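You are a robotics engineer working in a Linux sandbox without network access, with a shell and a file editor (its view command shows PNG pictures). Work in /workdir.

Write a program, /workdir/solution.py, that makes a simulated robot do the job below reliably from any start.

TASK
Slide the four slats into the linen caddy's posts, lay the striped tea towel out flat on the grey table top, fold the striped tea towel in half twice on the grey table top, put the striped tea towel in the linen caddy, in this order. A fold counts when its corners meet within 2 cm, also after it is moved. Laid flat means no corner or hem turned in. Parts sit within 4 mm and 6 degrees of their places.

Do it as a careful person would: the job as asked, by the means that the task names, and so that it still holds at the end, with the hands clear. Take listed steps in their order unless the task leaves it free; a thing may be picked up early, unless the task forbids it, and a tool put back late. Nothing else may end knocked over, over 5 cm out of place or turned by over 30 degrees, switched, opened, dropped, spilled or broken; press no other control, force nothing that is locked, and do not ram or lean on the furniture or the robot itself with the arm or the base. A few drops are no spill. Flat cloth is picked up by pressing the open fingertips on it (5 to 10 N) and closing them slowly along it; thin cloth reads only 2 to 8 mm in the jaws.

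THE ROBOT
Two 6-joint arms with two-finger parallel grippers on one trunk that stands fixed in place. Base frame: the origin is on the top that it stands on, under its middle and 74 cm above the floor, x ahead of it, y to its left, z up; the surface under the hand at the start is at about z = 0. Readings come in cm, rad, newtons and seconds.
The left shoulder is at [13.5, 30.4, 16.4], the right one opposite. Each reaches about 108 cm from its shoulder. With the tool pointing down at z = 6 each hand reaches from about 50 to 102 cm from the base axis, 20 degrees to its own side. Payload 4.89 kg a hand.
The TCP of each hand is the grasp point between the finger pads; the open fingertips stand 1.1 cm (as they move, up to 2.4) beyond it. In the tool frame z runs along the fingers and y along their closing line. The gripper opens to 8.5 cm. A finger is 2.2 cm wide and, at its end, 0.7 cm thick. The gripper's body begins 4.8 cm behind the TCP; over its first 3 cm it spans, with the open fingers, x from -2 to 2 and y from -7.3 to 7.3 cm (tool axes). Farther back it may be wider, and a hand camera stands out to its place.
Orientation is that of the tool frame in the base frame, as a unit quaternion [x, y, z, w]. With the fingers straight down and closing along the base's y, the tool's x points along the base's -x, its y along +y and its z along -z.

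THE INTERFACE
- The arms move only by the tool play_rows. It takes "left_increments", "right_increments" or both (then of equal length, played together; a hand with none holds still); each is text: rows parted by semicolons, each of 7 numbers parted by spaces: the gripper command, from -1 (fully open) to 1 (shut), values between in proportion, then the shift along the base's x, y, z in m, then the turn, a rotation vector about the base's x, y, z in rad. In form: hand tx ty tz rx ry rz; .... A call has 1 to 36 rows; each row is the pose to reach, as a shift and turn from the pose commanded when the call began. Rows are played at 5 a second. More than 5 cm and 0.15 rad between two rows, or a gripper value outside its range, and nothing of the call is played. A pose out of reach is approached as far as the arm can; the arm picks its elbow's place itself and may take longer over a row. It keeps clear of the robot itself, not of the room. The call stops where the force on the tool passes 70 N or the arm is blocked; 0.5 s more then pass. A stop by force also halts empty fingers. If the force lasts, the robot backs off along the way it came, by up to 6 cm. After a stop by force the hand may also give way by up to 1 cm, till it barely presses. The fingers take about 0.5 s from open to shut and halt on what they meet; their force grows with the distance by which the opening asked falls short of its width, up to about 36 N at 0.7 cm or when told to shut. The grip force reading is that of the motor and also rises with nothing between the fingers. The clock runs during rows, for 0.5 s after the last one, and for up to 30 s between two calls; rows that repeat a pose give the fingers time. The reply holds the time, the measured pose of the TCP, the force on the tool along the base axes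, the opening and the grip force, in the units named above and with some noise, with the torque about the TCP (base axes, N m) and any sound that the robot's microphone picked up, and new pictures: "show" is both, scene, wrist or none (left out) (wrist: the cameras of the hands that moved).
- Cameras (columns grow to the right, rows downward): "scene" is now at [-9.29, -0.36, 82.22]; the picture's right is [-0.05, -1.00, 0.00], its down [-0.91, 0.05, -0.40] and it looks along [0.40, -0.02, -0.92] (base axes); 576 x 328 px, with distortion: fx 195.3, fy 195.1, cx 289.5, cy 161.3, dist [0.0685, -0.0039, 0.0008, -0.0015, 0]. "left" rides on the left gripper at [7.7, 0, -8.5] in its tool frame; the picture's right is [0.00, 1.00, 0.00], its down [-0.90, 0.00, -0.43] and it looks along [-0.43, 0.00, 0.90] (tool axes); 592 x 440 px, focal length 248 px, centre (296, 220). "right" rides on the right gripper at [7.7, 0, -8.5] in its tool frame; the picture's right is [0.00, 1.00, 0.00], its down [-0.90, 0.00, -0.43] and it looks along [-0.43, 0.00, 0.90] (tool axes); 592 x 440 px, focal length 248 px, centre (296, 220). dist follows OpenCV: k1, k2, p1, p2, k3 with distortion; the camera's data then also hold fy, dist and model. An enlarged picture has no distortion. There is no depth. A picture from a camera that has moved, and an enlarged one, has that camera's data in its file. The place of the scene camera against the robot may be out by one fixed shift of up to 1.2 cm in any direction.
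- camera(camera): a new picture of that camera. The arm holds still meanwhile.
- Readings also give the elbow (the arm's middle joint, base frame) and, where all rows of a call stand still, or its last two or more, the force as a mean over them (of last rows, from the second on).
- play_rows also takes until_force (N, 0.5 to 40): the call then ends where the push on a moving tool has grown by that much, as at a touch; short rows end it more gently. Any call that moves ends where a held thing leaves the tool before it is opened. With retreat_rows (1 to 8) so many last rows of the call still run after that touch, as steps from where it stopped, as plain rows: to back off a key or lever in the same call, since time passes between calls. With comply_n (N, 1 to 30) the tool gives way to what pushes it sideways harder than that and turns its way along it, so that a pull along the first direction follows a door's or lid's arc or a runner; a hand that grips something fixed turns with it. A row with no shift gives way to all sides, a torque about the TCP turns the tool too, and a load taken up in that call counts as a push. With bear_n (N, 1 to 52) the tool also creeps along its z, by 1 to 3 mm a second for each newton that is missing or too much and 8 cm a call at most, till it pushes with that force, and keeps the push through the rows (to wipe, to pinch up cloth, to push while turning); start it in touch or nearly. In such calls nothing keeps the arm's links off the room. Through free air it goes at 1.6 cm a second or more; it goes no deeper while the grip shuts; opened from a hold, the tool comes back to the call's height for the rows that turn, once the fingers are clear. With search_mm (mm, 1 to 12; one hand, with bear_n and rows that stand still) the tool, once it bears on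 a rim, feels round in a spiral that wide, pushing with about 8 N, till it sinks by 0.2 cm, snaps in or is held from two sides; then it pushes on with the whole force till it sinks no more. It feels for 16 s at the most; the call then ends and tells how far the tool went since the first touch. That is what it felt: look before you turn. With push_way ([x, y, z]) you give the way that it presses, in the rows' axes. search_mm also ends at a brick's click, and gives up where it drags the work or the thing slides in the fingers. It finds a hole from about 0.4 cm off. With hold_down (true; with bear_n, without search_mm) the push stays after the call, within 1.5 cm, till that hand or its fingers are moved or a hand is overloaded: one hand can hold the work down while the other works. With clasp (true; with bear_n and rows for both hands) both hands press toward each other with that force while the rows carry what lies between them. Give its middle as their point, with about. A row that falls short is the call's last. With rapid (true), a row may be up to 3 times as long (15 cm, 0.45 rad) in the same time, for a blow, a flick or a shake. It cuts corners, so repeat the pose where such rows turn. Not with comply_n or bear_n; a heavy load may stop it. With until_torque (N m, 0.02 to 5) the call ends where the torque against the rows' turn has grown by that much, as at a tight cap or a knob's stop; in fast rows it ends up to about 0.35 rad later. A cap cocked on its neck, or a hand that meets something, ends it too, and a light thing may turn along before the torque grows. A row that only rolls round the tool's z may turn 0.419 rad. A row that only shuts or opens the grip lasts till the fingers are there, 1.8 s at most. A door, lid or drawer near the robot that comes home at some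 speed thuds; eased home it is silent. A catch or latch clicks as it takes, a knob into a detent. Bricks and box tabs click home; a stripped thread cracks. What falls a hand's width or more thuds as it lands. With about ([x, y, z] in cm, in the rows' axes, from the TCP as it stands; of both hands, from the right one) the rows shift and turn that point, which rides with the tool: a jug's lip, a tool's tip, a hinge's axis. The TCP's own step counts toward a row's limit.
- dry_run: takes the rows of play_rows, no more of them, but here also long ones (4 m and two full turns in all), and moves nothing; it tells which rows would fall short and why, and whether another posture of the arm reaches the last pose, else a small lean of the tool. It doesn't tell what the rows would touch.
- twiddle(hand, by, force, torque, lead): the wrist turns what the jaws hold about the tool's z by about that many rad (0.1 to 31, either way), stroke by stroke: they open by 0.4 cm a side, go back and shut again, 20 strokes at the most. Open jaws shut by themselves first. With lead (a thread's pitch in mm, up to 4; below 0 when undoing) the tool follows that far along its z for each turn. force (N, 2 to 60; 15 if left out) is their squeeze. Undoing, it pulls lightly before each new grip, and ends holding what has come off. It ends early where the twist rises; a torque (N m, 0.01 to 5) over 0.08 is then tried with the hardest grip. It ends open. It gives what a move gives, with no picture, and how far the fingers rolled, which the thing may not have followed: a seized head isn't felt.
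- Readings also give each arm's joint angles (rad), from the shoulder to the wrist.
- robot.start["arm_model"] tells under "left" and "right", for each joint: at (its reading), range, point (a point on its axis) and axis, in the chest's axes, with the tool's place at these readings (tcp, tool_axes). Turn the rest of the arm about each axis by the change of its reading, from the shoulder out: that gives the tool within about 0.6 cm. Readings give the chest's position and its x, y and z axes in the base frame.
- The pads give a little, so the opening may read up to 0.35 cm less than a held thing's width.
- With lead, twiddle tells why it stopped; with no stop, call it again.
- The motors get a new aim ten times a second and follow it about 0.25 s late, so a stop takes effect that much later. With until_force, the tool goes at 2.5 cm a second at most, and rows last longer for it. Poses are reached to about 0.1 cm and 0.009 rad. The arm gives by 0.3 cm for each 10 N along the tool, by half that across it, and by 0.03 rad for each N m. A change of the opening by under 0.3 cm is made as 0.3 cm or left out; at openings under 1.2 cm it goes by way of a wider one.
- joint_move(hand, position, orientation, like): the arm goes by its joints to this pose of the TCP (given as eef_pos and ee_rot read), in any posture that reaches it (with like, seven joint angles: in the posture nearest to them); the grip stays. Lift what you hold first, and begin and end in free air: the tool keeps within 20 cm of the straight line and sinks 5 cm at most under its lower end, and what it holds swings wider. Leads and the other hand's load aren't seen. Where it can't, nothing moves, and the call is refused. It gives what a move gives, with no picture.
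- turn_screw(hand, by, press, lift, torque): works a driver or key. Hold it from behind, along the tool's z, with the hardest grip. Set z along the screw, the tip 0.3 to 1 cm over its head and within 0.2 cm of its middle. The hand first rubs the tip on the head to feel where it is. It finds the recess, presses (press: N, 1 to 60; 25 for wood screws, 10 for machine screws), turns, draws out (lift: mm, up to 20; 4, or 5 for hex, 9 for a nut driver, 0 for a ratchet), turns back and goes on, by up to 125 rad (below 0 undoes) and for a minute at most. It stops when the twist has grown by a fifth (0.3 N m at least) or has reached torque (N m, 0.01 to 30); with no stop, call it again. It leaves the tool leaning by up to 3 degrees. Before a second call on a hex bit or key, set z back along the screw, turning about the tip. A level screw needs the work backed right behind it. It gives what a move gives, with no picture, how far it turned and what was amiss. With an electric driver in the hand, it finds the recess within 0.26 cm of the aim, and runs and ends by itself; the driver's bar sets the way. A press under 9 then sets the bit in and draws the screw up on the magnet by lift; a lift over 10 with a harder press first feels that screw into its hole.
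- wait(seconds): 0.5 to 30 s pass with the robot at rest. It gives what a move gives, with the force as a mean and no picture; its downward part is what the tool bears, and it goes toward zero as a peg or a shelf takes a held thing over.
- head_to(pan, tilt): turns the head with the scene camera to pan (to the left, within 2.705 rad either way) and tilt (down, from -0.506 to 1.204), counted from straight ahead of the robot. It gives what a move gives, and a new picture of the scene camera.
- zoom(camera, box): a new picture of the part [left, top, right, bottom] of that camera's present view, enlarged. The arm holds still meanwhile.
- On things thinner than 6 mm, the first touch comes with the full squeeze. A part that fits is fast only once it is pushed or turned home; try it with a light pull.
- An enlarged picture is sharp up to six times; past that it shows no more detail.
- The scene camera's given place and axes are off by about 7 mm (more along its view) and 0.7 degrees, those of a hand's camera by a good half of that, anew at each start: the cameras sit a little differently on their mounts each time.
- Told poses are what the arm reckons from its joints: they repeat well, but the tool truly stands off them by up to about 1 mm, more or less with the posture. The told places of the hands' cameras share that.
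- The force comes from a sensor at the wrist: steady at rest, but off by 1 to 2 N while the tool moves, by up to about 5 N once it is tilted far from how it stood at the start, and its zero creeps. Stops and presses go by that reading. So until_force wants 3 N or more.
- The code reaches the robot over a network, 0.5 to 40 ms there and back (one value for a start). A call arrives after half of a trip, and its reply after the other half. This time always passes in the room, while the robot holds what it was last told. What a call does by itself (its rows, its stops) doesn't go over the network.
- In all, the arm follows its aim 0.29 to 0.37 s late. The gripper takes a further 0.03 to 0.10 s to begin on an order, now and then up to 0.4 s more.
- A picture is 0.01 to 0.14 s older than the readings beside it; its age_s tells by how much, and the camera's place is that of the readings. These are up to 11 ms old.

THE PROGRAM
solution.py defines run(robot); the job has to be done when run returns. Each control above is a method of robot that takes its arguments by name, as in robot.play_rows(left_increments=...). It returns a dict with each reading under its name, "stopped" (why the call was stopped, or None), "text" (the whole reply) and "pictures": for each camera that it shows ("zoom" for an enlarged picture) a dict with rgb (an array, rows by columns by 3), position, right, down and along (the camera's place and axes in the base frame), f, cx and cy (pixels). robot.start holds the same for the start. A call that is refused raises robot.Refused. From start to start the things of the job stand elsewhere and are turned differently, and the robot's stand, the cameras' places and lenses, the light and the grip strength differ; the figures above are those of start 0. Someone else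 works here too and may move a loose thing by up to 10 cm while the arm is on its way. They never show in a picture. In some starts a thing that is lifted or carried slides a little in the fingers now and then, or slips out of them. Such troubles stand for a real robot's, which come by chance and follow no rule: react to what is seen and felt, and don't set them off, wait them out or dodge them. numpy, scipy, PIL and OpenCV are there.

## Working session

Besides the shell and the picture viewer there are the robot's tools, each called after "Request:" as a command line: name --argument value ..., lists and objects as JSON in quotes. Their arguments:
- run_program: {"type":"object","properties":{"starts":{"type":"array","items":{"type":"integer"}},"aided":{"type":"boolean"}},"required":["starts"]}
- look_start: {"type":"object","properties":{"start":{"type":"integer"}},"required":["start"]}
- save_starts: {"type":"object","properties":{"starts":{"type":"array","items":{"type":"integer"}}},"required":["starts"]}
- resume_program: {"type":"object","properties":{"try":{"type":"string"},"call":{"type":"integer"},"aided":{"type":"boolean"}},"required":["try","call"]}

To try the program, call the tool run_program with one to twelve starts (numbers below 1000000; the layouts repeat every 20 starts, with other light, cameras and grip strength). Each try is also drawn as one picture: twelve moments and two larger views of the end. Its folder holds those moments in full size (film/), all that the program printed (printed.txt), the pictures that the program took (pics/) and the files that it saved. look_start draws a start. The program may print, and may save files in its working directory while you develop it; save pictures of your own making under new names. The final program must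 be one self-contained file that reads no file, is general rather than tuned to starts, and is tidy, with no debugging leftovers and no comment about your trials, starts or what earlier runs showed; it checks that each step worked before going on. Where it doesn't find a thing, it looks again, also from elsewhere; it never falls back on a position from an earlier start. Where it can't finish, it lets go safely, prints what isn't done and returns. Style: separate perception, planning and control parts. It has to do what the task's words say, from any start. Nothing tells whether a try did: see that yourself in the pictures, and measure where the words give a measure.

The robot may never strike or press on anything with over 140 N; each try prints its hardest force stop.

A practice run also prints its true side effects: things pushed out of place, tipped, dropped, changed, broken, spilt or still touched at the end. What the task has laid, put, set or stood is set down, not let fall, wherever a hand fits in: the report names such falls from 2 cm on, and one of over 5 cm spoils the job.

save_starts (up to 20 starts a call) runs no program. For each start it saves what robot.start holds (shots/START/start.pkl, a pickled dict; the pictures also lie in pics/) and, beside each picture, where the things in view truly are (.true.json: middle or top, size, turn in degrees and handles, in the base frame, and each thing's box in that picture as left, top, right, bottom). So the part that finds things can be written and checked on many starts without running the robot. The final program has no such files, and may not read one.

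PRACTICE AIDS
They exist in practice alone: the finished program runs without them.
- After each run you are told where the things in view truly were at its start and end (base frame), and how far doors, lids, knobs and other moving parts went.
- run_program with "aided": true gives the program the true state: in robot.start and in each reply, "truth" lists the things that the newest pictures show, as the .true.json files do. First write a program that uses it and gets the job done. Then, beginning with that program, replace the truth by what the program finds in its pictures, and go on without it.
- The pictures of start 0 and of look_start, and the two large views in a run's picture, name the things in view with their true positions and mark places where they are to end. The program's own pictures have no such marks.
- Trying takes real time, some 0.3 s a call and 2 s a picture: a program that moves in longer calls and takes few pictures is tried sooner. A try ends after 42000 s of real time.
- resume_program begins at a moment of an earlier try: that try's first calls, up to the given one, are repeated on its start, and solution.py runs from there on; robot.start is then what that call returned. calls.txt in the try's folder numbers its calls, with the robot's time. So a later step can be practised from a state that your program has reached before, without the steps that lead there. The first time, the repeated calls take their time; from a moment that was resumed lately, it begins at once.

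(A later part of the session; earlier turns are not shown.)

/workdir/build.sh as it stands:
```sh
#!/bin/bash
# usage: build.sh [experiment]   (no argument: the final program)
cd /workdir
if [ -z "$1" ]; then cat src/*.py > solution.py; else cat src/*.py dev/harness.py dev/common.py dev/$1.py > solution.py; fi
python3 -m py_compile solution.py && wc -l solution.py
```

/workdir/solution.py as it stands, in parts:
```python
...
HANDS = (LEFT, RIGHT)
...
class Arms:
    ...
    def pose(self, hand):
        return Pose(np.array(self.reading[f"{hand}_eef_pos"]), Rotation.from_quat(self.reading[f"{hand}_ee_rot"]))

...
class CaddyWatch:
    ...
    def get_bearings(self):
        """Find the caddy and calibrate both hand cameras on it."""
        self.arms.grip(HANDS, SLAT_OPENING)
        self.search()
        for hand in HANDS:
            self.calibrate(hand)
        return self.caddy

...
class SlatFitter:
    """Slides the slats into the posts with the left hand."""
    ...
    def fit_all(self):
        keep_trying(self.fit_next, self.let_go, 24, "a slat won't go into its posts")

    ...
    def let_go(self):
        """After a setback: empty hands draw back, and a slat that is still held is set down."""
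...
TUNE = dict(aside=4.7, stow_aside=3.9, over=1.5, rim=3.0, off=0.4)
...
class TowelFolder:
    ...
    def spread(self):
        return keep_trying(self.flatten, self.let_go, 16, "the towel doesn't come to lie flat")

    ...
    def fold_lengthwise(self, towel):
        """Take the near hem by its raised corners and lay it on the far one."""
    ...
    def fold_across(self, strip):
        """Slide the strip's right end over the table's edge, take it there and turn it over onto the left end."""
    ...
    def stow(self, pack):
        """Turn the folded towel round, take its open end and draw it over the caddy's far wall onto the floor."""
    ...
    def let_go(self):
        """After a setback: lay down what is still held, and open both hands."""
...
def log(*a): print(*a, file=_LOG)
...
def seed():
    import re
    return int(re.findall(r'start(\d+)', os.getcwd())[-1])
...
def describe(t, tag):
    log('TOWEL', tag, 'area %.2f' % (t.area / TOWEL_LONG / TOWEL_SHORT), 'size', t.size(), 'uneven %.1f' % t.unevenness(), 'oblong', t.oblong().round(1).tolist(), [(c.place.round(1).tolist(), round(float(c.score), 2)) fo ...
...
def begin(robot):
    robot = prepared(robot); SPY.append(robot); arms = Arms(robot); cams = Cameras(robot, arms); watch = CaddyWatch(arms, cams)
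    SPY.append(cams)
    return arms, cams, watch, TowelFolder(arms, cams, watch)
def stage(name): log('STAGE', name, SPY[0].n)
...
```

Request:
run_program --starts '[140,141,142,143,144,145,146,147,148,149,152,154]' --aided true

```text
start 140: the program crashed; ended at 0 s after 0 calls; force stops 0; side effects: none; picture: runs/070_start140/film.png
truly, at the start (base frame, cm): linen caddy middle [49.2, 16.6, 3.2], turned 97.0 degrees; long green slat middle [45.5, 32.9, 3.3], turned 180.0 degrees; short green slat middle [45.5, 36.3, 3.3], turned 180.0 degrees; short green slat middle [45.5, 39.7, 3.3], turned 180.0 degrees; long green slat middle [45.5, 43.1, 3.3], turned 180.0 degrees; striped tea towel middle [44.3, -17.4, 2.1], its own corners [[32.4, -19.8, 0.1], [35.9, -10.3, 0.1], [41.0, -10.1, 0.1], [53.1, -24.0, 0.1]], 21% lying open; grey table top top [27.0, -1.0, 0.0], turned 90.0 degrees; linen caddy top [49.2, 16.6, 0.8], turned 97.0 degrees; slat rack middle [45.5, 38.0, 1.1], turned 90.0 degrees
truly, at the end (base frame, cm): linen caddy middle [49.2, 16.6, 3.2], turned 97.0 degrees; long green slat middle [45.5, 32.9, 3.3], turned 180.0 degrees; short green slat middle [45.5, 36.3, 3.3], turned 180.0 degrees; short green slat middle [45.5, 39.7, 3.3], turned 180.0 degrees; long green slat middle [45.5, 43.1, 3.3], turned 180.0 degrees; striped tea towel middle [44.3, -17.4, 2.1], its own corners [[32.4, -19.8, 0.1], [35.9, -10.3, 0.1], [41.0, -10.1, 0.1], [53.1, -24.0, 0.1]], 21% lying open; grey table top top [27.0, -1.0, 0.0], turned 90.0 degrees; linen caddy top [49.2, 16.6, 0.8], turned 97.0 degrees; slat rack middle [45.5, 38.0, 1.1], turned 90.0 degrees
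Traceback (most recent call last):
  File "solution.py", line 2139, in <module>
    _brush = TowelFolder.brush_corners
             ^^^^^^^^^^^^^^^^^^^^^^^^^
AttributeError: type object 'TowelFolder' has no attribute 'brush_corners'

start 141: the program crashed; ended at 0 s after 0 calls; force stops 0; side effects: none; picture: runs/070_start141/film.png
truly, at the start (base frame, cm): linen caddy middle [46.4, 8.1, 3.2], turned 91.0 degrees; long green slat middle [46.7, 23.8, 3.3], turned -177.0 degrees; short green slat middle [46.6, 27.2, 3.3], turned -177.0 degrees; short green slat middle [46.4, 30.5, 3.3], turned -177.0 degrees; long green slat middle [46.2, 33.9, 3.3], turned -177.0 degrees; striped tea towel middle [44.3, -27.4, 2.1], its own corners [[32.4, -29.8, 0.1], [35.9, -20.3, 0.1], [41.0, -20.1, 0.1], [53.1, -34.0, 0.1]], 21% lying open; grey table top top [27.0, -11.0, 0.0], turned 90.0 degrees; linen caddy top [46.4, 8.1, 0.8], turned 91.0 degrees; slat rack middle [46.5, 28.9, 1.1], turned 93.0 degrees
truly, at the end (base frame, cm): linen caddy middle [46.4, 8.1, 3.2], turned 91.0 degrees; long green slat middle [46.7, 23.8, 3.3], turned -177.0 degrees; short green slat middle [46.6, 27.2, 3.3], turned -177.0 degrees; short green slat middle [46.4, 30.5, 3.3], turned -177.0 degrees; long green slat middle [46.2, 33.9, 3.3], turned -177.0 degrees; striped tea towel middle [44.3, -27.4, 2.1], its own corners [[32.4, -29.8, 0.1], [35.9, -20.3, 0.1], [41.0, -20.1, 0.1], [53.1, -34.0, 0.1]], 21% lying open; grey table top top [27.0, -11.0, 0.0], turned 90.0 degrees; linen caddy top [46.4, 8.1, 0.8], turned 91.0 degrees; slat rack middle [46.5, 28.9, 1.1], turned 93.0 degrees
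Traceback (most recent call last):
  File "solution.py", line 2139, in <module>
    _brush = TowelFolder.brush_corners
             ^^^^^^^^^^^^^^^^^^^^^^^^^
AttributeError: type object 'TowelFolder' has no attribute 'brush_corners'

start 142: the program crashed; ended at 0 s after 0 calls; force stops 0; side effects: none; picture: runs/070_start142/film.png
truly, at the start (base frame, cm): linen caddy middle [46.8, 7.6, 3.2], turned 90.0 degrees; long green slat middle [46.1, 24.2, 3.3], turned 174.0 degrees; short green slat middle [46.5, 27.6, 3.3], turned 174.0 degrees; short green slat middle [46.9, 30.9, 3.3], turned 174.0 degrees; long green slat middle [47.2, 34.3, 3.3], turned 174.0 degrees; striped tea towel middle [44.3, -27.4, 2.1], its own corners [[32.4, -29.8, 0.1], [35.9, -20.3, 0.1], [41.0, -20.1, 0.1], [53.1, -34.0, 0.1]], 21% lying open; grey table top top [27.0, -11.0, 0.0], turned 90.0 degrees; linen caddy top [46.8, 7.6, 0.8], turned 90.0 degrees; slat rack middle [46.7, 29.3, 1.1], turned 84.0 degrees
truly, at the end (base frame, cm): linen caddy middle [46.8, 7.6, 3.2], turned 90.0 degrees; long green slat middle [46.1, 24.2, 3.3], turned 174.0 degrees; short green slat middle [46.5, 27.6, 3.3], turned 174.0 degrees; short green slat middle [46.9, 30.9, 3.3], turned 174.0 degrees; long green slat middle [47.2, 34.3, 3.3], turned 174.0 degrees; striped tea towel middle [44.3, -27.4, 2.1], its own corners [[32.4, -29.8, 0.1], [35.9, -20.3, 0.1], [41.0, -20.1, 0.1], [53.1, -34.0, 0.1]], 21% lying open; grey table top top [27.0, -11.0, 0.0], turned 90.0 degrees; linen caddy top [46.8, 7.6, 0.8], turned 90.0 degrees; slat rack middle [46.7, 29.3, 1.1], turned 84.0 degrees
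Traceback (most recent call last):
  File "solution.py", line 2139, in <module>
    _brush = TowelFolder.brush_corners
             ^^^^^^^^^^^^^^^^^^^^^^^^^
AttributeError: type object 'TowelFolder' has no attribute 'brush_corners'

start 143: the program crashed; ended at 0 s after 0 calls; force stops 0; side effects: none; picture: runs/070_start143/film.png
truly, at the start (base frame, cm): linen caddy middle [46.7, 8.1, 3.2], turned 89.0 degrees; long green slat middle [48.4, 23.9, 3.3], turned -178.0 degrees; short green slat middle [48.3, 27.3, 3.3], turned -178.0 degrees; short green slat middle [48.2, 30.7, 3.3], turned -178.0 degrees; long green slat middle [48.1, 34.1, 3.3], turned -178.0 degrees; striped tea towel middle [44.3, -27.4, 2.1], its own corners [[32.4, -29.8, 0.1], [35.9, -20.3, 0.1], [41.0, -20.1, 0.1], [53.1, -34.0, 0.1]], 21% lying open; grey table top top [27.0, -11.0, 0.0], turned 90.0 degrees; linen caddy top [46.7, 8.1, 0.8], turned 89.0 degrees; slat rack middle [48.2, 29.0, 1.1], turned 92.0 degrees
truly, at the end (base frame, cm): linen caddy middle [46.7, 8.1, 3.2], turned 89.0 degrees; long green slat middle [48.4, 23.9, 3.3], turned -178.0 degrees; short green slat middle [48.3, 27.3, 3.3], turned -178.0 degrees; short green slat middle [48.2, 30.7, 3.3], turned -178.0 degrees; long green slat middle [48.1, 34.1, 3.3], turned -178.0 degrees; striped tea towel middle [44.3, -27.4, 2.1], its own corners [[32.4, -29.8, 0.1], [35.9, -20.3, 0.1], [41.0, -20.1, 0.1], [53.1, -34.0, 0.1]], 21% lying open; grey table top top [27.0, -11.0, 0.0], turned 90.0 degrees; linen caddy top [46.7, 8.1, 0.8], turned 89.0 degrees; slat rack middle [48.2, 29.0, 1.1], turned 92.0 degrees
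Traceback (most recent call last):
  File "solution.py", line 2139, in <module>
    _brush = TowelFolder.brush_corners
             ^^^^^^^^^^^^^^^^^^^^^^^^^
AttributeError: type object 'TowelFolder' has no attribute 'brush_corners'

start 144: the program crashed; ended at 0 s after 0 calls; force stops 0; side effects: none; picture: runs/070_start144/film.png
truly, at the start (base frame, cm): linen caddy middle [54.1, 16.8, 3.2], turned 93.0 degrees; long green slat middle [47.8, 34.2, 3.3], turned -173.0 degrees; short green slat middle [47.4, 37.6, 3.3], turned -173.0 degrees; short green slat middle [47.0, 41.0, 3.3], turned -173.0 degrees; long green slat middle [46.6, 44.3, 3.3], turned -173.0 degrees; striped tea towel middle [49.3, -17.4, 2.1], its own corners [[37.4, -19.8, 0.1], [40.9, -10.3, 0.1], [46.0, -10.1, 0.1], [58.1, -24.0, 0.1]], 21% lying open; grey table top top [32.0, -1.0, 0.0], turned 90.0 degrees; linen caddy top [54.1, 16.8, 0.8], turned 93.0 degrees; slat rack middle [47.2, 39.3, 1.1], turned 97.0 degrees
truly, at the end (base frame, cm): linen caddy middle [54.1, 16.8, 3.2], turned 93.0 degrees; long green slat middle [47.8, 34.2, 3.3], turned -173.0 degrees; short green slat middle [47.4, 37.6, 3.3], turned -173.0 degrees; short green slat middle [47.0, 41.0, 3.3], turned -173.0 degrees; long green slat middle [46.6, 44.3, 3.3], turned -173.0 degrees; striped tea towel middle [49.3, -17.4, 2.1], its own corners [[37.4, -19.8, 0.1], [40.9, -10.3, 0.1], [46.0, -10.1, 0.1], [58.1, -24.0, 0.1]], 21% lying open; grey table top top [32.0, -1.0, 0.0], turned 90.0 degrees; linen caddy top [54.1, 16.8, 0.8], turned 93.0 degrees; slat rack middle [47.2, 39.3, 1.1], turned 97.0 degrees
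Traceback (most recent call last):
  File "solution.py", line 2139, in <module>
    _brush = TowelFolder.brush_corners
             ^^^^^^^^^^^^^^^^^^^^^^^^^
AttributeError: type object 'TowelFolder' has no attribute 'brush_corners'

start 145: the program crashed; ended at 0 s after 0 calls; force stops 0; side effects: none; picture: runs/070_start145/film.png
truly, at the start (base frame, cm): linen caddy middle [45.5, 7.5, 3.2], turned 90.0 degrees; long green slat middle [42.3, 23.8, 3.3], turned 176.0 degrees; short green slat middle [42.6, 27.2, 3.3], turned 176.0 degrees; short green slat middle [42.8, 30.6, 3.3], turned 176.0 degrees; long green slat middle [43.0, 34.0, 3.3], turned 176.0 degrees; striped tea towel middle [44.3, -27.4, 2.1], its own corners [[32.4, -29.8, 0.1], [35.9, -20.3, 0.1], [41.0, -20.1, 0.1], [53.1, -34.0, 0.1]], 21% lying open; grey table top top [27.0, -11.0, 0.0], turned 90.0 degrees; linen caddy top [45.5, 7.5, 0.8], turned 90.0 degrees; slat rack middle [42.7, 28.9, 1.1], turned 86.0 degrees
truly, at the end (base frame, cm): linen caddy middle [45.5, 7.5, 3.2], turned 90.0 degrees; long green slat middle [42.3, 23.8, 3.3], turned 176.0 degrees; short green slat middle [42.6, 27.2, 3.3], turned 176.0 degrees; short green slat middle [42.8, 30.6, 3.3], turned 176.0 degrees; long green slat middle [43.0, 34.0, 3.3], turned 176.0 degrees; striped tea towel middle [44.3, -27.4, 2.1], its own corners [[32.4, -29.8, 0.1], [35.9, -20.3, 0.1], [41.0, -20.1, 0.1], [53.1, -34.0, 0.1]], 21% lying open; grey table top top [27.0, -11.0, 0.0], turned 90.0 degrees; linen caddy top [45.5, 7.5, 0.8], turned 90.0 degrees; slat rack middle [42.7, 28.9, 1.1], turned 86.0 degrees
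Traceback (most recent call last):
  File "solution.py", line 2139, in <module>
    _brush = TowelFolder.brush_corners
             ^^^^^^^^^^^^^^^^^^^^^^^^^
AttributeError: type object 'TowelFolder' has no attribute 'brush_corners'

start 146: the program crashed; ended at 0 s after 0 calls; force stops 0; side effects: none; picture: runs/070_start146/film.png
truly, at the start (base frame, cm): linen caddy middle [45.5, 7.5, 3.2], turned 90.0 degrees; long green slat middle [44.4, 23.2, 3.3], turned -176.0 degrees; short green slat middle [44.2, 26.6, 3.3], turned -176.0 degrees; short green slat middle [44.0, 30.0, 3.3], turned -176.0 degrees; long green slat middle [43.8, 33.4, 3.3], turned -176.0 degrees; striped tea towel middle [44.3, -27.4, 2.1], its own corners [[32.4, -29.8, 0.1], [35.9, -20.3, 0.1], [41.0, -20.1, 0.1], [53.1, -34.0, 0.1]], 21% lying open; grey table top top [27.0, -11.0, 0.0], turned 90.0 degrees; linen caddy top [45.5, 7.5, 0.8], turned 90.0 degrees; slat rack middle [44.1, 28.3, 1.1], turned 94.0 degrees
truly, at the end (base frame, cm): linen caddy middle [45.5, 7.5, 3.2], turned 90.0 degrees; long green slat middle [44.4, 23.2, 3.3], turned -176.0 degrees; short green slat middle [44.2, 26.6, 3.3], turned -176.0 degrees; short green slat middle [44.0, 30.0, 3.3], turned -176.0 degrees; long green slat middle [43.8, 33.4, 3.3], turned -176.0 degrees; striped tea towel middle [44.3, -27.4, 2.1], its own corners [[32.4, -29.8, 0.1], [35.9, -20.3, 0.1], [41.0, -20.1, 0.1], [53.1, -34.0, 0.1]], 21% lying open; grey table top top [27.0, -11.0, 0.0], turned 90.0 degrees; linen caddy top [45.5, 7.5, 0.8], turned 90.0 degrees; slat rack middle [44.1, 28.3, 1.1], turned 94.0 degrees
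Traceback (most recent call last):
  File "solution.py", line 2139, in <module>
    _brush = TowelFolder.brush_corners
             ^^^^^^^^^^^^^^^^^^^^^^^^^
AttributeError: type object 'TowelFolder' has no attribute 'brush_corners'

start 147: the program crashed; ended at 0 s after 0 calls; force stops 0; side effects: none; picture: runs/070_start147/film.png
truly, at the start (base frame, cm): linen caddy middle [40.5, 7.5, 3.2], turned 90.0 degrees; long green slat middle [42.6, 23.0, 3.3], turned -178.0 degrees; short green slat middle [42.5, 26.4, 3.3], turned -178.0 degrees; short green slat middle [42.4, 29.8, 3.3], turned -178.0 degrees; long green slat middle [42.3, 33.2, 3.3], turned -178.0 degrees; striped tea towel middle [39.3, -27.4, 2.1], its own corners [[27.4, -29.8, 0.1], [30.9, -20.3, 0.1], [36.0, -20.1, 0.1], [48.1, -34.0, 0.1]], 21% lying open; grey table top top [22.0, -11.0, 0.0], turned 90.0 degrees; linen caddy top [40.5, 7.5, 0.8], turned 90.0 degrees; slat rack middle [42.4, 28.1, 1.1], turned 92.0 degrees
truly, at the end (base frame, cm): linen caddy middle [40.5, 7.5, 3.2], turned 90.0 degrees; long green slat middle [42.6, 23.0, 3.3], turned -178.0 degrees; short green slat middle [42.5, 26.4, 3.3], turned -178.0 degrees; short green slat middle [42.4, 29.8, 3.3], turned -178.0 degrees; long green slat middle [42.3, 33.2, 3.3], turned -178.0 degrees; striped tea towel middle [39.3, -27.4, 2.1], its own corners [[27.4, -29.8, 0.1], [30.9, -20.3, 0.1], [36.0, -20.1, 0.1], [48.1, -34.0, 0.1]], 21% lying open; grey table top top [22.0, -11.0, 0.0], turned 90.0 degrees; linen caddy top [40.5, 7.5, 0.8], turned 90.0 degrees; slat rack middle [42.4, 28.1, 1.1], turned 92.0 degrees
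Traceback (most recent call last):
  File "solution.py", line 2139, in <module>
    _brush = TowelFolder.brush_corners
             ^^^^^^^^^^^^^^^^^^^^^^^^^
AttributeError: type object 'TowelFolder' has no attribute 'brush_corners'

start 148: the program crashed; ended at 0 s after 0 calls; force stops 0; side effects: none; picture: runs/070_start148/film.png
truly, at the start (base frame, cm): linen caddy middle [48.4, 7.9, 3.2], turned 92.0 degrees; long green slat middle [44.3, 23.7, 3.3], turned -179.0 degrees; short green slat middle [44.3, 27.1, 3.3], turned -179.0 degrees; short green slat middle [44.2, 30.5, 3.3], turned -179.0 degrees; long green slat middle [44.2, 33.9, 3.3], turned -179.0 degrees; striped tea towel middle [44.3, -27.4, 2.1], its own corners [[32.4, -29.8, 0.1], [35.9, -20.3, 0.1], [41.0, -20.1, 0.1], [53.1, -34.0, 0.1]], 21% lying open; grey table top top [27.0, -11.0, 0.0], turned 90.0 degrees; linen caddy top [48.4, 7.9, 0.8], turned 92.0 degrees; slat rack middle [44.2, 28.8, 1.1], turned 91.0 degrees
truly, at the end (base frame, cm): linen caddy middle [48.4, 7.9, 3.2], turned 92.0 degrees; long green slat middle [44.3, 23.7, 3.3], turned -179.0 degrees; short green slat middle [44.3, 27.1, 3.3], turned -179.0 degrees; short green slat middle [44.2, 30.5, 3.3], turned -179.0 degrees; long green slat middle [44.2, 33.9, 3.3], turned -179.0 degrees; striped tea towel middle [44.3, -27.4, 2.1], its own corners [[32.4, -29.8, 0.1], [35.9, -20.3, 0.1], [41.0, -20.1, 0.1], [53.1, -34.0, 0.1]], 21% lying open; grey table top top [27.0, -11.0, 0.0], turned 90.0 degrees; linen caddy top [48.4, 7.9, 0.8], turned 92.0 degrees; slat rack middle [44.2, 28.8, 1.1], turned 91.0 degrees
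Traceback (most recent call last):
  File "solution.py", line 2139, in <module>
    _brush = TowelFolder.brush_corners
             ^^^^^^^^^^^^^^^^^^^^^^^^^
AttributeError: type object 'TowelFolder' has no attribute 'brush_corners'

start 149: the program crashed; ended at 0 s after 0 calls; force stops 0; side effects: none; picture: runs/070_start149/film.png
truly, at the start (base frame, cm): linen caddy middle [40.5, 7.5, 3.2], turned 90.0 degrees; long green slat middle [38.7, 22.7, 3.3], turned -179.0 degrees; short green slat middle [38.7, 26.1, 3.3], turned -179.0 degrees; short green slat middle [38.6, 29.5, 3.3], turned -179.0 degrees; long green slat middle [38.6, 32.9, 3.3], turned -179.0 degrees; striped tea towel middle [39.3, -27.4, 2.1], its own corners [[27.4, -29.8, 0.1], [30.9, -20.3, 0.1], [36.0, -20.1, 0.1], [48.1, -34.0, 0.1]], 21% lying open; grey table top top [22.0, -11.0, 0.0], turned 90.0 degrees; linen caddy top [40.5, 7.5, 0.8], turned 90.0 degrees; slat rack middle [38.7, 27.8, 1.1], turned 91.0 degrees
truly, at the end (base frame, cm): linen caddy middle [40.5, 7.5, 3.2], turned 90.0 degrees; long green slat middle [38.7, 22.7, 3.3], turned -179.0 degrees; short green slat middle [38.7, 26.1, 3.3], turned -179.0 degrees; short green slat middle [38.6, 29.5, 3.3], turned -179.0 degrees; long green slat middle [38.6, 32.9, 3.3], turned -179.0 degrees; striped tea towel middle [39.3, -27.4, 2.1], its own corners [[27.4, -29.8, 0.1], [30.9, -20.3, 0.1], [36.0, -20.1, 0.1], [48.1, -34.0, 0.1]], 21% lying open; grey table top top [22.0, -11.0, 0.0], turned 90.0 degrees; linen caddy top [40.5, 7.5, 0.8], turned 90.0 degrees; slat rack middle [38.7, 27.8, 1.1], turned 91.0 degrees
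Traceback (most recent call last):
  File "solution.py", line 2139, in <module>
    _brush = TowelFolder.brush_corners
             ^^^^^^^^^^^^^^^^^^^^^^^^^
AttributeError: type object 'TowelFolder' has no attribute 'brush_corners'

start 152: the program crashed; ended at 0 s after 0 calls; force stops 0; side effects: none; picture: runs/070_start152/film.png
truly, at the start (base frame, cm): linen caddy middle [50.5, 7.5, 3.2], turned 90.0 degrees; long green slat middle [52.8, 23.3, 3.3], turned 177.0 degrees; short green slat middle [53.0, 26.7, 3.3], turned 177.0 degrees; short green slat middle [53.1, 30.1, 3.3], turned 177.0 degrees; long green slat middle [53.3, 33.5, 3.3], turned 177.0 degrees; striped tea towel middle [49.3, -27.4, 2.1], its own corners [[37.4, -29.8, 0.1], [40.9, -20.3, 0.1], [46.0, -20.1, 0.1], [58.1, -34.0, 0.1]], 21% lying open; grey table top top [32.0, -11.0, 0.0], turned 90.0 degrees; linen caddy top [50.5, 7.5, 0.8], turned 90.0 degrees; slat rack middle [53.0, 28.4, 1.1], turned 87.0 degrees
truly, at the end (base frame, cm): linen caddy middle [50.5, 7.5, 3.2], turned 90.0 degrees; long green slat middle [52.8, 23.3, 3.3], turned 177.0 degrees; short green slat middle [53.0, 26.7, 3.3], turned 177.0 degrees; short green slat middle [53.1, 30.1, 3.3], turned 177.0 degrees; long green slat middle [53.3, 33.5, 3.3], turned 177.0 degrees; striped tea towel middle [49.3, -27.4, 2.1], its own corners [[37.4, -29.8, 0.1], [40.9, -20.3, 0.1], [46.0, -20.1, 0.1], [58.1, -34.0, 0.1]], 21% lying open; grey table top top [32.0, -11.0, 0.0], turned 90.0 degrees; linen caddy top [50.5, 7.5, 0.8], turned 90.0 degrees; slat rack middle [53.0, 28.4, 1.1], turned 87.0 degrees
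Traceback (most recent call last):
  File "solution.py", line 2139, in <module>
    _brush = TowelFolder.brush_corners
             ^^^^^^^^^^^^^^^^^^^^^^^^^
AttributeError: type object 'TowelFolder' has no attribute 'brush_corners'

start 154: the program crashed; ended at 0 s after 0 calls; force stops 0; side effects: none; picture: runs/070_start154/film.png
truly, at the start (base frame, cm): linen caddy middle [50.5, 7.5, 3.2], turned 90.0 degrees; long green slat middle [52.5, 23.0, 3.3], turned 176.0 degrees; short green slat middle [52.8, 26.4, 3.3], turned 176.0 degrees; short green slat middle [53.0, 29.8, 3.3], turned 176.0 degrees; long green slat middle [53.3, 33.2, 3.3], turned 176.0 degrees; striped tea towel middle [49.3, -27.4, 2.1], its own corners [[37.4, -29.8, 0.1], [40.9, -20.3, 0.1], [46.0, -20.1, 0.1], [58.1, -34.0, 0.1]], 21% lying open; grey table top top [32.0, -11.0, 0.0], turned 90.0 degrees; linen caddy top [50.5, 7.5, 0.8], turned 90.0 degrees; slat rack middle [52.9, 28.1, 1.1], turned 86.0 degrees
truly, at the end (base frame, cm): linen caddy middle [50.5, 7.5, 3.2], turned 90.0 degrees; long green slat middle [52.5, 23.0, 3.3], turned 176.0 degrees; short green slat middle [52.8, 26.4, 3.3], turned 176.0 degrees; short green slat middle [53.0, 29.8, 3.3], turned 176.0 degrees; long green slat middle [53.3, 33.2, 3.3], turned 176.0 degrees; striped tea towel middle [49.3, -27.4, 2.1], its own corners [[37.4, -29.8, 0.1], [40.9, -20.3, 0.1], [46.0, -20.1, 0.1], [58.1, -34.0, 0.1]], 21% lying open; grey table top top [32.0, -11.0, 0.0], turned 90.0 degrees; linen caddy top [50.5, 7.5, 0.8], turned 90.0 degrees; slat rack middle [52.9, 28.1, 1.1], turned 86.0 degrees
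Traceback (most recent call last):
  File "solution.py", line 2139, in <module>
    _brush = TowelFolder.brush_corners
             ^^^^^^^^^^^^^^^^^^^^^^^^^
AttributeError: type object 'TowelFolder' has no attribute 'brush_corners'
```

```bash
cd /workdir && cat > dev/y7.py <<'EOF'
T0 = time.time()
class TooSlow(Exception): pass
def go(robot):
    arms, cams, watch, f = begin(robot)
    watch.get_bearings()
    for h in HANDS: log('CORR', h, *cams.corrections[h])
    fitter = SlatFitter(arms, cams, watch); fitter.fit_all(); log('CADDY', *watch.caddy.pose.place, watch.caddy.pose.yaw); stage('slats')
    fetch = f.fetch
    def timed(*a):
        if time.time() - T0 > 50 * 60: raise TooSlow()
        return fetch(*a)
    f.fetch = timed
    for k in range(5):
        TUNE.update(rim=[3.0, 3.6][(seed() + k) % 2], off=[0.4, 0.7][(seed() // 2 + k) % 2])
        log('TEST', TUNE)
        try:
            t = f.spread(); stage('flat')
            t = f.fold_lengthwise(t); stage('fold1')
            t = f.fold_across(t); stage('fold2')
            t = f.stow(t); t and describe(t, 'caddy'); stage('stowed')
            return
        except Setback as e:
            print('ROUND FAILED', e); log('SETBACK', e); f.let_go()
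        except TooSlow:
            return
EOF
cat >> build.sh <<'EOF'
mkdir -p /tmp/099_start1 && cd /tmp/099_start1 && python3 -c "import runpy; runpy.run_path('/workdir/solution.py')['run']; print('loads')"
EOF
./build.sh y7
```

```text
2157 solution.py
loads
```

Request:
run_program --starts '[140,141,142,143,144,145,146,147,148,149,152,154]' --aided true

```text
start 140: the program ran to its end; ended at 897 s after 459 calls; force stops 0; side effects: none; picture: runs/071_start140/film.png
truly, at the start (base frame, cm): linen caddy middle [49.2, 16.6, 3.2], turned 97.0 degrees; long green slat middle [45.5, 32.9, 3.3], turned 180.0 degrees; short green slat middle [45.5, 36.3, 3.3], turned 180.0 degrees; short green slat middle [45.5, 39.7, 3.3], turned 180.0 degrees; long green slat middle [45.5, 43.1, 3.3], turned 180.0 degrees; striped tea towel middle [44.3, -17.4, 2.1], its own corners [[32.4, -19.8, 0.1], [35.9, -10.3, 0.1], [41.0, -10.1, 0.1], [53.1, -24.0, 0.1]], 21% lying open; grey table top top [27.0, -1.0, 0.0], turned 90.0 degrees; linen caddy top [49.2, 16.6, 0.8], turned 97.0 degrees; slat rack middle [45.5, 38.0, 1.1], turned 90.0 degrees
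truly, at the end (base frame, cm): linen caddy middle [49.1, 16.5, 3.2], turned 97.0 degrees; long green slat middle [50.5, 5.7, 3.3], turned -173.0 degrees; short green slat middle [63.0, 18.0, 3.3], turned 97.0 degrees; short green slat middle [35.3, 14.7, 3.3], turned 97.0 degrees; long green slat middle [47.8, 27.4, 3.3], turned -173.0 degrees; striped tea towel middle [49.8, 16.8, 1.5], its own corners [[37.1, 19.7, 1.5], [37.0, 20.6, 2.4], [36.8, 19.6, 0.9], [37.0, 18.3, 1.3]], 26% lying open; grey table top top [27.0, -1.0, 0.0], turned 90.0 degrees; linen caddy top [49.1, 16.5, 0.8], turned 97.0 degrees; slat rack middle [45.5, 38.0, 1.1], turned 90.0 degrees
Setback: the towel is not in the fingers
Setback: the towel is not in the fingers

start 141: the program ran to its end; ended at 1151 s after 544 calls; force stops 0; side effects: none; picture: runs/071_start141/film.png
truly, at the start (base frame, cm): linen caddy middle [46.4, 8.1, 3.2], turned 91.0 degrees; long green slat middle [46.7, 23.8, 3.3], turned -177.0 degrees; short green slat middle [46.6, 27.2, 3.3], turned -177.0 degrees; short green slat middle [46.4, 30.5, 3.3], turned -177.0 degrees; long green slat middle [46.2, 33.9, 3.3], turned -177.0 degrees; striped tea towel middle [44.3, -27.4, 2.1], its own corners [[32.4, -29.8, 0.1], [35.9, -20.3, 0.1], [41.0, -20.1, 0.1], [53.1, -34.0, 0.1]], 21% lying open; grey table top top [27.0, -11.0, 0.0], turned 90.0 degrees; linen caddy top [46.4, 8.1, 0.8], turned 91.0 degrees; slat rack middle [46.5, 28.9, 1.1], turned 93.0 degrees
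truly, at the end (base frame, cm): linen caddy middle [46.4, 8.1, 3.2], turned 91.0 degrees; long green slat middle [46.5, -2.8, 3.3], turned -179.0 degrees; short green slat middle [60.4, 8.4, 3.3], turned -89.0 degrees; short green slat middle [32.4, 7.9, 3.3], turned -89.0 degrees; long green slat middle [46.3, 19.2, 3.3], turned -179.0 degrees; striped tea towel middle [52.1, -37.0, 0.1], its own corners [[37.6, -61.2, 0.1], [68.1, -59.0, -0.6], [66.5, -14.2, 0.3], [35.4, -15.6, 0.1]], 99% lying open; grey table top top [27.0, -11.0, 0.0], turned 90.0 degrees; linen caddy top [46.4, 8.1, 0.8], turned 91.0 degrees; slat rack middle [46.5, 28.9, 1.1], turned 93.0 degrees
Setback: stopped in row 1 (right hand): the held thing left the tool; the commanded pose is now the measured one
ROUND FAILED a pose is out of reach
Setback: the towel is not in the fingers

start 142: the program ran to its end; ended at 1160 s after 568 calls; force stops 0; side effects: none; picture: runs/071_start142/film.png
truly, at the start (base frame, cm): linen caddy middle [46.8, 7.6, 3.2], turned 90.0 degrees; long green slat middle [46.1, 24.2, 3.3], turned 174.0 degrees; short green slat middle [46.5, 27.6, 3.3], turned 174.0 degrees; short green slat middle [46.9, 30.9, 3.3], turned 174.0 degrees; long green slat middle [47.2, 34.3, 3.3], turned 174.0 degrees; striped tea towel middle [44.3, -27.4, 2.1], its own corners [[32.4, -29.8, 0.1], [35.9, -20.3, 0.1], [41.0, -20.1, 0.1], [53.1, -34.0, 0.1]], 21% lying open; grey table top top [27.0, -11.0, 0.0], turned 90.0 degrees; linen caddy top [46.8, 7.6, 0.8], turned 90.0 degrees; slat rack middle [46.7, 29.3, 1.1], turned 84.0 degrees
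truly, at the end (base frame, cm): linen caddy middle [46.8, 7.6, 3.2], turned 90.0 degrees; long green slat middle [46.9, -3.4, 3.3], turned -179.0 degrees; short green slat middle [60.8, 7.5, 3.3], turned 90.0 degrees; short green slat middle [32.8, 7.4, 3.3], turned 90.0 degrees; long green slat middle [46.6, 18.5, 3.3], turned -180.0 degrees; striped tea towel middle [46.9, -34.8, 0.2], its own corners [[34.8, -58.9, 0.8], [62.8, -57.0, 0.1], [59.4, -11.2, 0.1], [38.0, -14.2, 0.5]], 88% lying open; grey table top top [27.0, -11.0, 0.0], turned 90.0 degrees; linen caddy top [46.8, 7.6, 0.8], turned 90.0 degrees; slat rack middle [46.6, 29.0, 1.1], turned 84.0 degrees
Setback: the towel is not in the fingers
Setback: the towel is not in the fingers
Setback: the towel is not in the fingers
Setback: the towel is not in the fingers
ROUND FAILED the towel doesn't come to lie flat

start 143: the program ran to its end; ended at 733 s after 386 calls; force stops 0; side effects: none; picture: runs/071_start143/film.png
truly, at the start (base frame, cm): linen caddy middle [46.7, 8.1, 3.2], turned 89.0 degrees; long green slat middle [48.4, 23.9, 3.3], turned -178.0 degrees; short green slat middle [48.3, 27.3, 3.3], turned -178.0 degrees; short green slat middle [48.2, 30.7, 3.3], turned -178.0 degrees; long green slat middle [48.1, 34.1, 3.3], turned -178.0 degrees; striped tea towel middle [44.3, -27.4, 2.1], its own corners [[32.4, -29.8, 0.1], [35.9, -20.3, 0.1], [41.0, -20.1, 0.1], [53.1, -34.0, 0.1]], 21% lying open; grey table top top [27.0, -11.0, 0.0], turned 90.0 degrees; linen caddy top [46.7, 8.1, 0.8], turned 89.0 degrees; slat rack middle [48.2, 29.0, 1.1], turned 92.0 degrees
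truly, at the end (base frame, cm): linen caddy middle [46.7, 8.2, 3.2], turned 89.0 degrees; long green slat middle [46.6, -2.7, 3.3], turned 179.0 degrees; short green slat middle [60.8, 7.9, 3.3], turned -91.0 degrees; short green slat middle [32.8, 8.5, 3.3], turned -91.0 degrees; long green slat middle [47.2, 19.1, 3.3], turned 179.0 degrees; striped tea towel middle [46.9, 9.2, 1.4], its own corners [[35.0, 14.6, 2.1], [35.2, 14.5, 1.5], [34.9, 14.6, 1.4], [35.1, 15.2, 0.9]], 26% lying open; grey table top top [27.0, -11.0, 0.0], turned 90.0 degrees; linen caddy top [46.7, 8.2, 0.8], turned 89.0 degrees; slat rack middle [48.2, 29.1, 1.1], turned 92.0 degrees
Setback: stopped in row 3 (left hand): the held thing left the tool; the commanded pose is now the measured one
ROUND FAILED the towel is not in the fingers

start 144: the program ran to its end; ended at 631 s after 339 calls; force stops 0; side effects: none; picture: runs/071_start144/film.png
truly, at the start (base frame, cm): linen caddy middle [54.1, 16.8, 3.2], turned 93.0 degrees; long green slat middle [47.8, 34.2, 3.3], turned -173.0 degrees; short green slat middle [47.4, 37.6, 3.3], turned -173.0 degrees; short green slat middle [47.0, 41.0, 3.3], turned -173.0 degrees; long green slat middle [46.6, 44.3, 3.3], turned -173.0 degrees; striped tea towel middle [49.3, -17.4, 2.1], its own corners [[37.4, -19.8, 0.1], [40.9, -10.3, 0.1], [46.0, -10.1, 0.1], [58.1, -24.0, 0.1]], 21% lying open; grey table top top [32.0, -1.0, 0.0], turned 90.0 degrees; linen caddy top [54.1, 16.8, 0.8], turned 93.0 degrees; slat rack middle [47.2, 39.3, 1.1], turned 97.0 degrees
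truly, at the end (base frame, cm): linen caddy middle [54.1, 16.9, 3.2], turned 93.0 degrees; long green slat middle [54.6, 6.0, 3.3], turned -177.0 degrees; short green slat middle [68.1, 17.5, 3.3], turned -87.0 degrees; short green slat middle [40.2, 16.3, 3.3], turned -87.0 degrees; long green slat middle [53.7, 27.8, 3.3], turned -177.0 degrees; striped tea towel middle [54.7, 18.5, 1.4], its own corners [[42.1, 22.1, 1.6], [43.1, 23.0, 1.7], [42.5, 23.8, 0.9], [44.5, 25.0, 1.9]], 26% lying open; grey table top top [32.0, -1.0, 0.0], turned 90.0 degrees; linen caddy top [54.1, 16.9, 0.8], turned 93.0 degrees; slat rack middle [47.2, 39.5, 1.1], turned 97.0 degrees
Setback: stopped in row 3 (left hand): the held thing left the tool; the commanded pose is now the measured one

start 145: the program ran to its end; ended at 1029 s after 492 calls; force stops 0; side effects: none; picture: runs/071_start145/film.png
truly, at the start (base frame, cm): linen caddy middle [45.5, 7.5, 3.2], turned 90.0 degrees; long green slat middle [42.3, 23.8, 3.3], turned 176.0 degrees; short green slat middle [42.6, 27.2, 3.3], turned 176.0 degrees; short green slat middle [42.8, 30.6, 3.3], turned 176.0 degrees; long green slat middle [43.0, 34.0, 3.3], turned 176.0 degrees; striped tea towel middle [44.3, -27.4, 2.1], its own corners [[32.4, -29.8, 0.1], [35.9, -20.3, 0.1], [41.0, -20.1, 0.1], [53.1, -34.0, 0.1]], 21% lying open; grey table top top [27.0, -11.0, 0.0], turned 90.0 degrees; linen caddy top [45.5, 7.5, 0.8], turned 90.0 degrees; slat rack middle [42.7, 28.9, 1.1], turned 86.0 degrees
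truly, at the end (base frame, cm): linen caddy middle [45.5, 7.2, 3.2], turned 90.0 degrees; long green slat middle [45.4, -3.7, 3.3], turned 180.0 degrees; short green slat middle [59.4, 7.1, 3.3], turned 90.0 degrees; short green slat middle [31.5, 7.1, 3.3], turned 90.0 degrees; long green slat middle [45.6, 18.1, 3.3], turned 180.0 degrees; striped tea towel middle [44.9, 8.1, 1.4], its own corners [[34.2, 13.5, 2.3], [35.8, 12.2, 1.2], [33.1, 13.7, 1.3], [32.9, 14.6, 0.9]], 26% lying open; grey table top top [27.0, -11.0, 0.0], turned 90.0 degrees; linen caddy top [45.5, 7.2, 0.8], turned 90.0 degrees; slat rack middle [42.7, 28.4, 1.1], turned 86.0 degrees

start 146: the program ran to its end; ended at 670 s after 337 calls; force stops 0; side effects: none; picture: runs/071_start146/film.png
truly, at the start (base frame, cm): linen caddy middle [45.5, 7.5, 3.2], turned 90.0 degrees; long green slat middle [44.4, 23.2, 3.3], turned -176.0 degrees; short green slat middle [44.2, 26.6, 3.3], turned -176.0 degrees; short green slat middle [44.0, 30.0, 3.3], turned -176.0 degrees; long green slat middle [43.8, 33.4, 3.3], turned -176.0 degrees; striped tea towel middle [44.3, -27.4, 2.1], its own corners [[32.4, -29.8, 0.1], [35.9, -20.3, 0.1], [41.0, -20.1, 0.1], [53.1, -34.0, 0.1]], 21% lying open; grey table top top [27.0, -11.0, 0.0], turned 90.0 degrees; linen caddy top [45.5, 7.5, 0.8], turned 90.0 degrees; slat rack middle [44.1, 28.3, 1.1], turned 94.0 degrees
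truly, at the end (base frame, cm): linen caddy middle [45.5, 7.5, 3.2], turned 90.0 degrees; long green slat middle [45.5, -3.5, 3.3], turned -180.0 degrees; short green slat middle [59.4, 7.5, 3.3], turned -90.0 degrees; short green slat middle [31.5, 7.5, 3.3], turned -90.0 degrees; long green slat middle [45.5, 18.4, 3.3], turned -180.0 degrees; striped tea towel middle [45.3, 7.9, 1.5], its own corners [[33.7, 12.5, 1.5], [33.6, 13.3, 1.7], [32.7, 13.4, 1.0], [33.1, 12.6, 1.1]], 26% lying open; grey table top top [27.0, -11.0, 0.0], turned 90.0 degrees; linen caddy top [45.5, 7.5, 0.8], turned 90.0 degrees; slat rack middle [44.1, 28.4, 1.1], turned 94.0 degrees
Setback: the towel is not in the fingers

start 147: the program ran to its end; ended at 773 s after 433 calls; force stops 0; side effects: none; picture: runs/071_start147/film.png
truly, at the start (base frame, cm): linen caddy middle [40.5, 7.5, 3.2], turned 90.0 degrees; long green slat middle [42.6, 23.0, 3.3], turned -178.0 degrees; short green slat middle [42.5, 26.4, 3.3], turned -178.0 degrees; short green slat middle [42.4, 29.8, 3.3], turned -178.0 degrees; long green slat middle [42.3, 33.2, 3.3], turned -178.0 degrees; striped tea towel middle [39.3, -27.4, 2.1], its own corners [[27.4, -29.8, 0.1], [30.9, -20.3, 0.1], [36.0, -20.1, 0.1], [48.1, -34.0, 0.1]], 21% lying open; grey table top top [22.0, -11.0, 0.0], turned 90.0 degrees; linen caddy top [40.5, 7.5, 0.8], turned 90.0 degrees; slat rack middle [42.4, 28.1, 1.1], turned 92.0 degrees
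truly, at the end (base frame, cm): linen caddy middle [40.5, 7.5, 3.2], turned 90.0 degrees; long green slat middle [40.6, -3.5, 3.3], turned -180.0 degrees; short green slat middle [54.5, 7.3, 3.3], turned -90.0 degrees; short green slat middle [26.5, 7.3, 3.3], turned -90.0 degrees; long green slat middle [40.4, 18.4, 3.3], turned -180.0 degrees; striped tea towel middle [40.8, 7.6, 1.5], its own corners [[28.8, 12.5, 1.5], [28.8, 13.2, 1.5], [27.8, 11.8, 0.9], [28.6, 11.2, 1.6]], 26% lying open; grey table top top [22.0, -11.0, 0.0], turned 90.0 degrees; linen caddy top [40.5, 7.5, 0.8], turned 90.0 degrees; slat rack middle [42.4, 27.9, 1.1], turned 92.0 degrees
Setback: stopped in row 15 (left hand): the held thing left the tool; the commanded pose is now the measured one
Setback: stopped in row 7 (left hand): the held thing left the tool; the commanded pose is now the measured one
ROUND FAILED stopped in row 1 (right hand): the held thing left the tool; the commanded pose is now the measured one

start 148: the program ran to its end; ended at 986 s after 458 calls; force stops 0; side effects: striped tea towel is still touched; picture: runs/071_start148/film.png
truly, at the start (base frame, cm): linen caddy middle [48.4, 7.9, 3.2], turned 92.0 degrees; long green slat middle [44.3, 23.7, 3.3], turned -179.0 degrees; short green slat middle [44.3, 27.1, 3.3], turned -179.0 degrees; short green slat middle [44.2, 30.5, 3.3], turned -179.0 degrees; long green slat middle [44.2, 33.9, 3.3], turned -179.0 degrees; striped tea towel middle [44.3, -27.4, 2.1], its own corners [[32.4, -29.8, 0.1], [35.9, -20.3, 0.1], [41.0, -20.1, 0.1], [53.1, -34.0, 0.1]], 21% lying open; grey table top top [27.0, -11.0, 0.0], turned 90.0 degrees; linen caddy top [48.4, 7.9, 0.8],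 turned 92.0 degrees; slat rack middle [44.2, 28.8, 1.1], turned 91.0 degrees
truly, at the end (base frame, cm): linen caddy middle [48.4, 7.9, 3.2], turned 92.0 degrees; long green slat middle [48.9, -3.0, 3.3], turned -178.0 degrees; short green slat middle [62.4, 8.5, 3.3], turned 92.0 degrees; short green slat middle [34.5, 7.4, 3.3], turned 92.0 degrees; long green slat middle [48.0, 18.8, 3.3], turned -178.0 degrees; striped tea towel middle [57.8, -41.0, 3.2], its own corners [[63.7, -34.6, 15.4], [62.1, -37.9, 14.0], [63.2, -29.0, 0.1], [65.9, -30.6, 0.2]], 26% lying open; grey table top top [27.0, -11.0, 0.0], turned 90.0 degrees; linen caddy top [48.4, 7.9, 0.8], turned 92.0 degrees; slat rack middle [44.2, 28.8, 1.1], turned 90.0 degrees
ROUND FAILED the towel is not in the fingers
ROUND FAILED a pose is out of reach
FAILED a pose is out of reach

start 149: the program ran to its end; ended at 991 s after 472 calls; force stops 0; side effects: none; picture: runs/071_start149/film.png
truly, at the start (base frame, cm): linen caddy middle [40.5, 7.5, 3.2], turned 90.0 degrees; long green slat middle [38.7, 22.7, 3.3], turned -179.0 degrees; short green slat middle [38.7, 26.1, 3.3], turned -179.0 degrees; short green slat middle [38.6, 29.5, 3.3], turned -179.0 degrees; long green slat middle [38.6, 32.9, 3.3], turned -179.0 degrees; striped tea towel middle [39.3, -27.4, 2.1], its own corners [[27.4, -29.8, 0.1], [30.9, -20.3, 0.1], [36.0, -20.1, 0.1], [48.1, -34.0, 0.1]], 21% lying open; grey table top top [22.0, -11.0, 0.0], turned 90.0 degrees; linen caddy top [40.5, 7.5, 0.8], turned 90.0 degrees; slat rack middle [38.7, 27.8, 1.1], turned 91.0 degrees
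truly, at the end (base frame, cm): linen caddy middle [40.5, 7.5, 3.2], turned 90.0 degrees; long green slat middle [40.7, -3.5, 3.3], turned 180.0 degrees; short green slat middle [54.5, 7.3, 3.3], turned -90.0 degrees; short green slat middle [26.6, 7.4, 3.3], turned -90.0 degrees; long green slat middle [40.6, 18.4, 3.3], turned -180.0 degrees; striped tea towel middle [40.8, 8.2, 1.6], its own corners [[28.8, 12.3, 1.5], [29.3, 11.1, 2.0], [28.1, 12.8, 0.9], [28.2, 13.5, 1.2]], 24% lying open; grey table top top [22.0, -11.0, 0.0], turned 90.0 degrees; linen caddy top [40.5, 7.5, 0.8], turned 90.0 degrees; slat rack middle [38.7, 27.9, 1.1], turned 91.0 degrees
Setback: stopped in row 1 (right hand): the held thing left the tool; the commanded pose is now the measured one
Setback: stopped in row 1 (right hand): the held thing left the tool; the commanded pose is now the measured one

start 152: the program ran to its end; ended at 660 s after 342 calls; force stops 0; side effects: none; picture: runs/071_start152/film.png
truly, at the start (base frame, cm): linen caddy middle [50.5, 7.5, 3.2], turned 90.0 degrees; long green slat middle [52.8, 23.3, 3.3], turned 177.0 degrees; short green slat middle [53.0, 26.7, 3.3], turned 177.0 degrees; short green slat middle [53.1, 30.1, 3.3], turned 177.0 degrees; long green slat middle [53.3, 33.5, 3.3], turned 177.0 degrees; striped tea towel middle [49.3, -27.4, 2.1], its own corners [[37.4, -29.8, 0.1], [40.9, -20.3, 0.1], [46.0, -20.1, 0.1], [58.1, -34.0, 0.1]], 21% lying open; grey table top top [32.0, -11.0, 0.0], turned 90.0 degrees; linen caddy top [50.5, 7.5, 0.8], turned 90.0 degrees; slat rack middle [53.0, 28.4, 1.1], turned 87.0 degrees
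truly, at the end (base frame, cm): linen caddy middle [50.5, 7.5, 3.2], turned 90.0 degrees; long green slat middle [50.6, -3.4, 3.3], turned 180.0 degrees; short green slat middle [64.4, 7.4, 3.3], turned 90.0 degrees; short green slat middle [36.5, 7.5, 3.3], turned 90.0 degrees; long green slat middle [50.5, 18.5, 3.3], turned 180.0 degrees; striped tea towel middle [51.0, 8.7, 1.4], its own corners [[38.7, 13.9, 2.5], [39.5, 13.4, 1.2], [39.1, 13.1, 1.2], [38.6, 14.7, 0.9]], 26% lying open; grey table top top [32.0, -11.0, 0.0], turned 90.0 degrees; linen caddy top [50.5, 7.5, 0.8], turned 90.0 degrees; slat rack middle [53.0, 28.3, 1.1], turned 87.0 degrees

start 154: the program ran to its end; ended at 1225 s after 613 calls; force stops 0; side effects: none; picture: runs/071_start154/film.png
truly, at the start (base frame, cm): linen caddy middle [50.5, 7.5, 3.2], turned 90.0 degrees; long green slat middle [52.5, 23.0, 3.3], turned 176.0 degrees; short green slat middle [52.8, 26.4, 3.3], turned 176.0 degrees; short green slat middle [53.0, 29.8, 3.3], turned 176.0 degrees; long green slat middle [53.3, 33.2, 3.3], turned 176.0 degrees; striped tea towel middle [49.3, -27.4, 2.1], its own corners [[37.4, -29.8, 0.1], [40.9, -20.3, 0.1], [46.0, -20.1, 0.1], [58.1, -34.0, 0.1]], 21% lying open; grey table top top [32.0, -11.0, 0.0], turned 90.0 degrees; linen caddy top [50.5, 7.5, 0.8], turned 90.0 degrees; slat rack middle [52.9, 28.1, 1.1], turned 86.0 degrees
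truly, at the end (base frame, cm): linen caddy middle [50.5, 7.5, 3.2], turned 90.0 degrees; long green slat middle [50.5, -3.5, 3.3], turned 180.0 degrees; short green slat middle [64.4, 7.4, 3.3], turned 90.0 degrees; short green slat middle [36.5, 7.7, 3.3], turned -90.0 degrees; long green slat middle [50.4, 18.4, 3.3], turned 180.0 degrees; striped tea towel middle [42.9, -35.5, 0.4], its own corners [[35.4, -63.7, 0.6], [56.9, -44.3, 1.0], [36.9, -8.4, 0.1], [60.9, -26.1, 0.1]], 60% lying open; grey table top top [32.0, -11.0, 0.0], turned 90.0 degrees; linen caddy top [50.5, 7.5, 0.8], turned 90.0 degrees; slat rack middle [52.9, 28.1, 1.1], turned 86.0 degrees
Setback: stopped in row 13 (left hand): the held thing left the tool; the commanded pose is now the measured one
Setback: the slat is not in the fingers
Setback: the towel is not in the fingers
Setback: the towel is not in the fingers
Setback: the towel is not in the fingers
```

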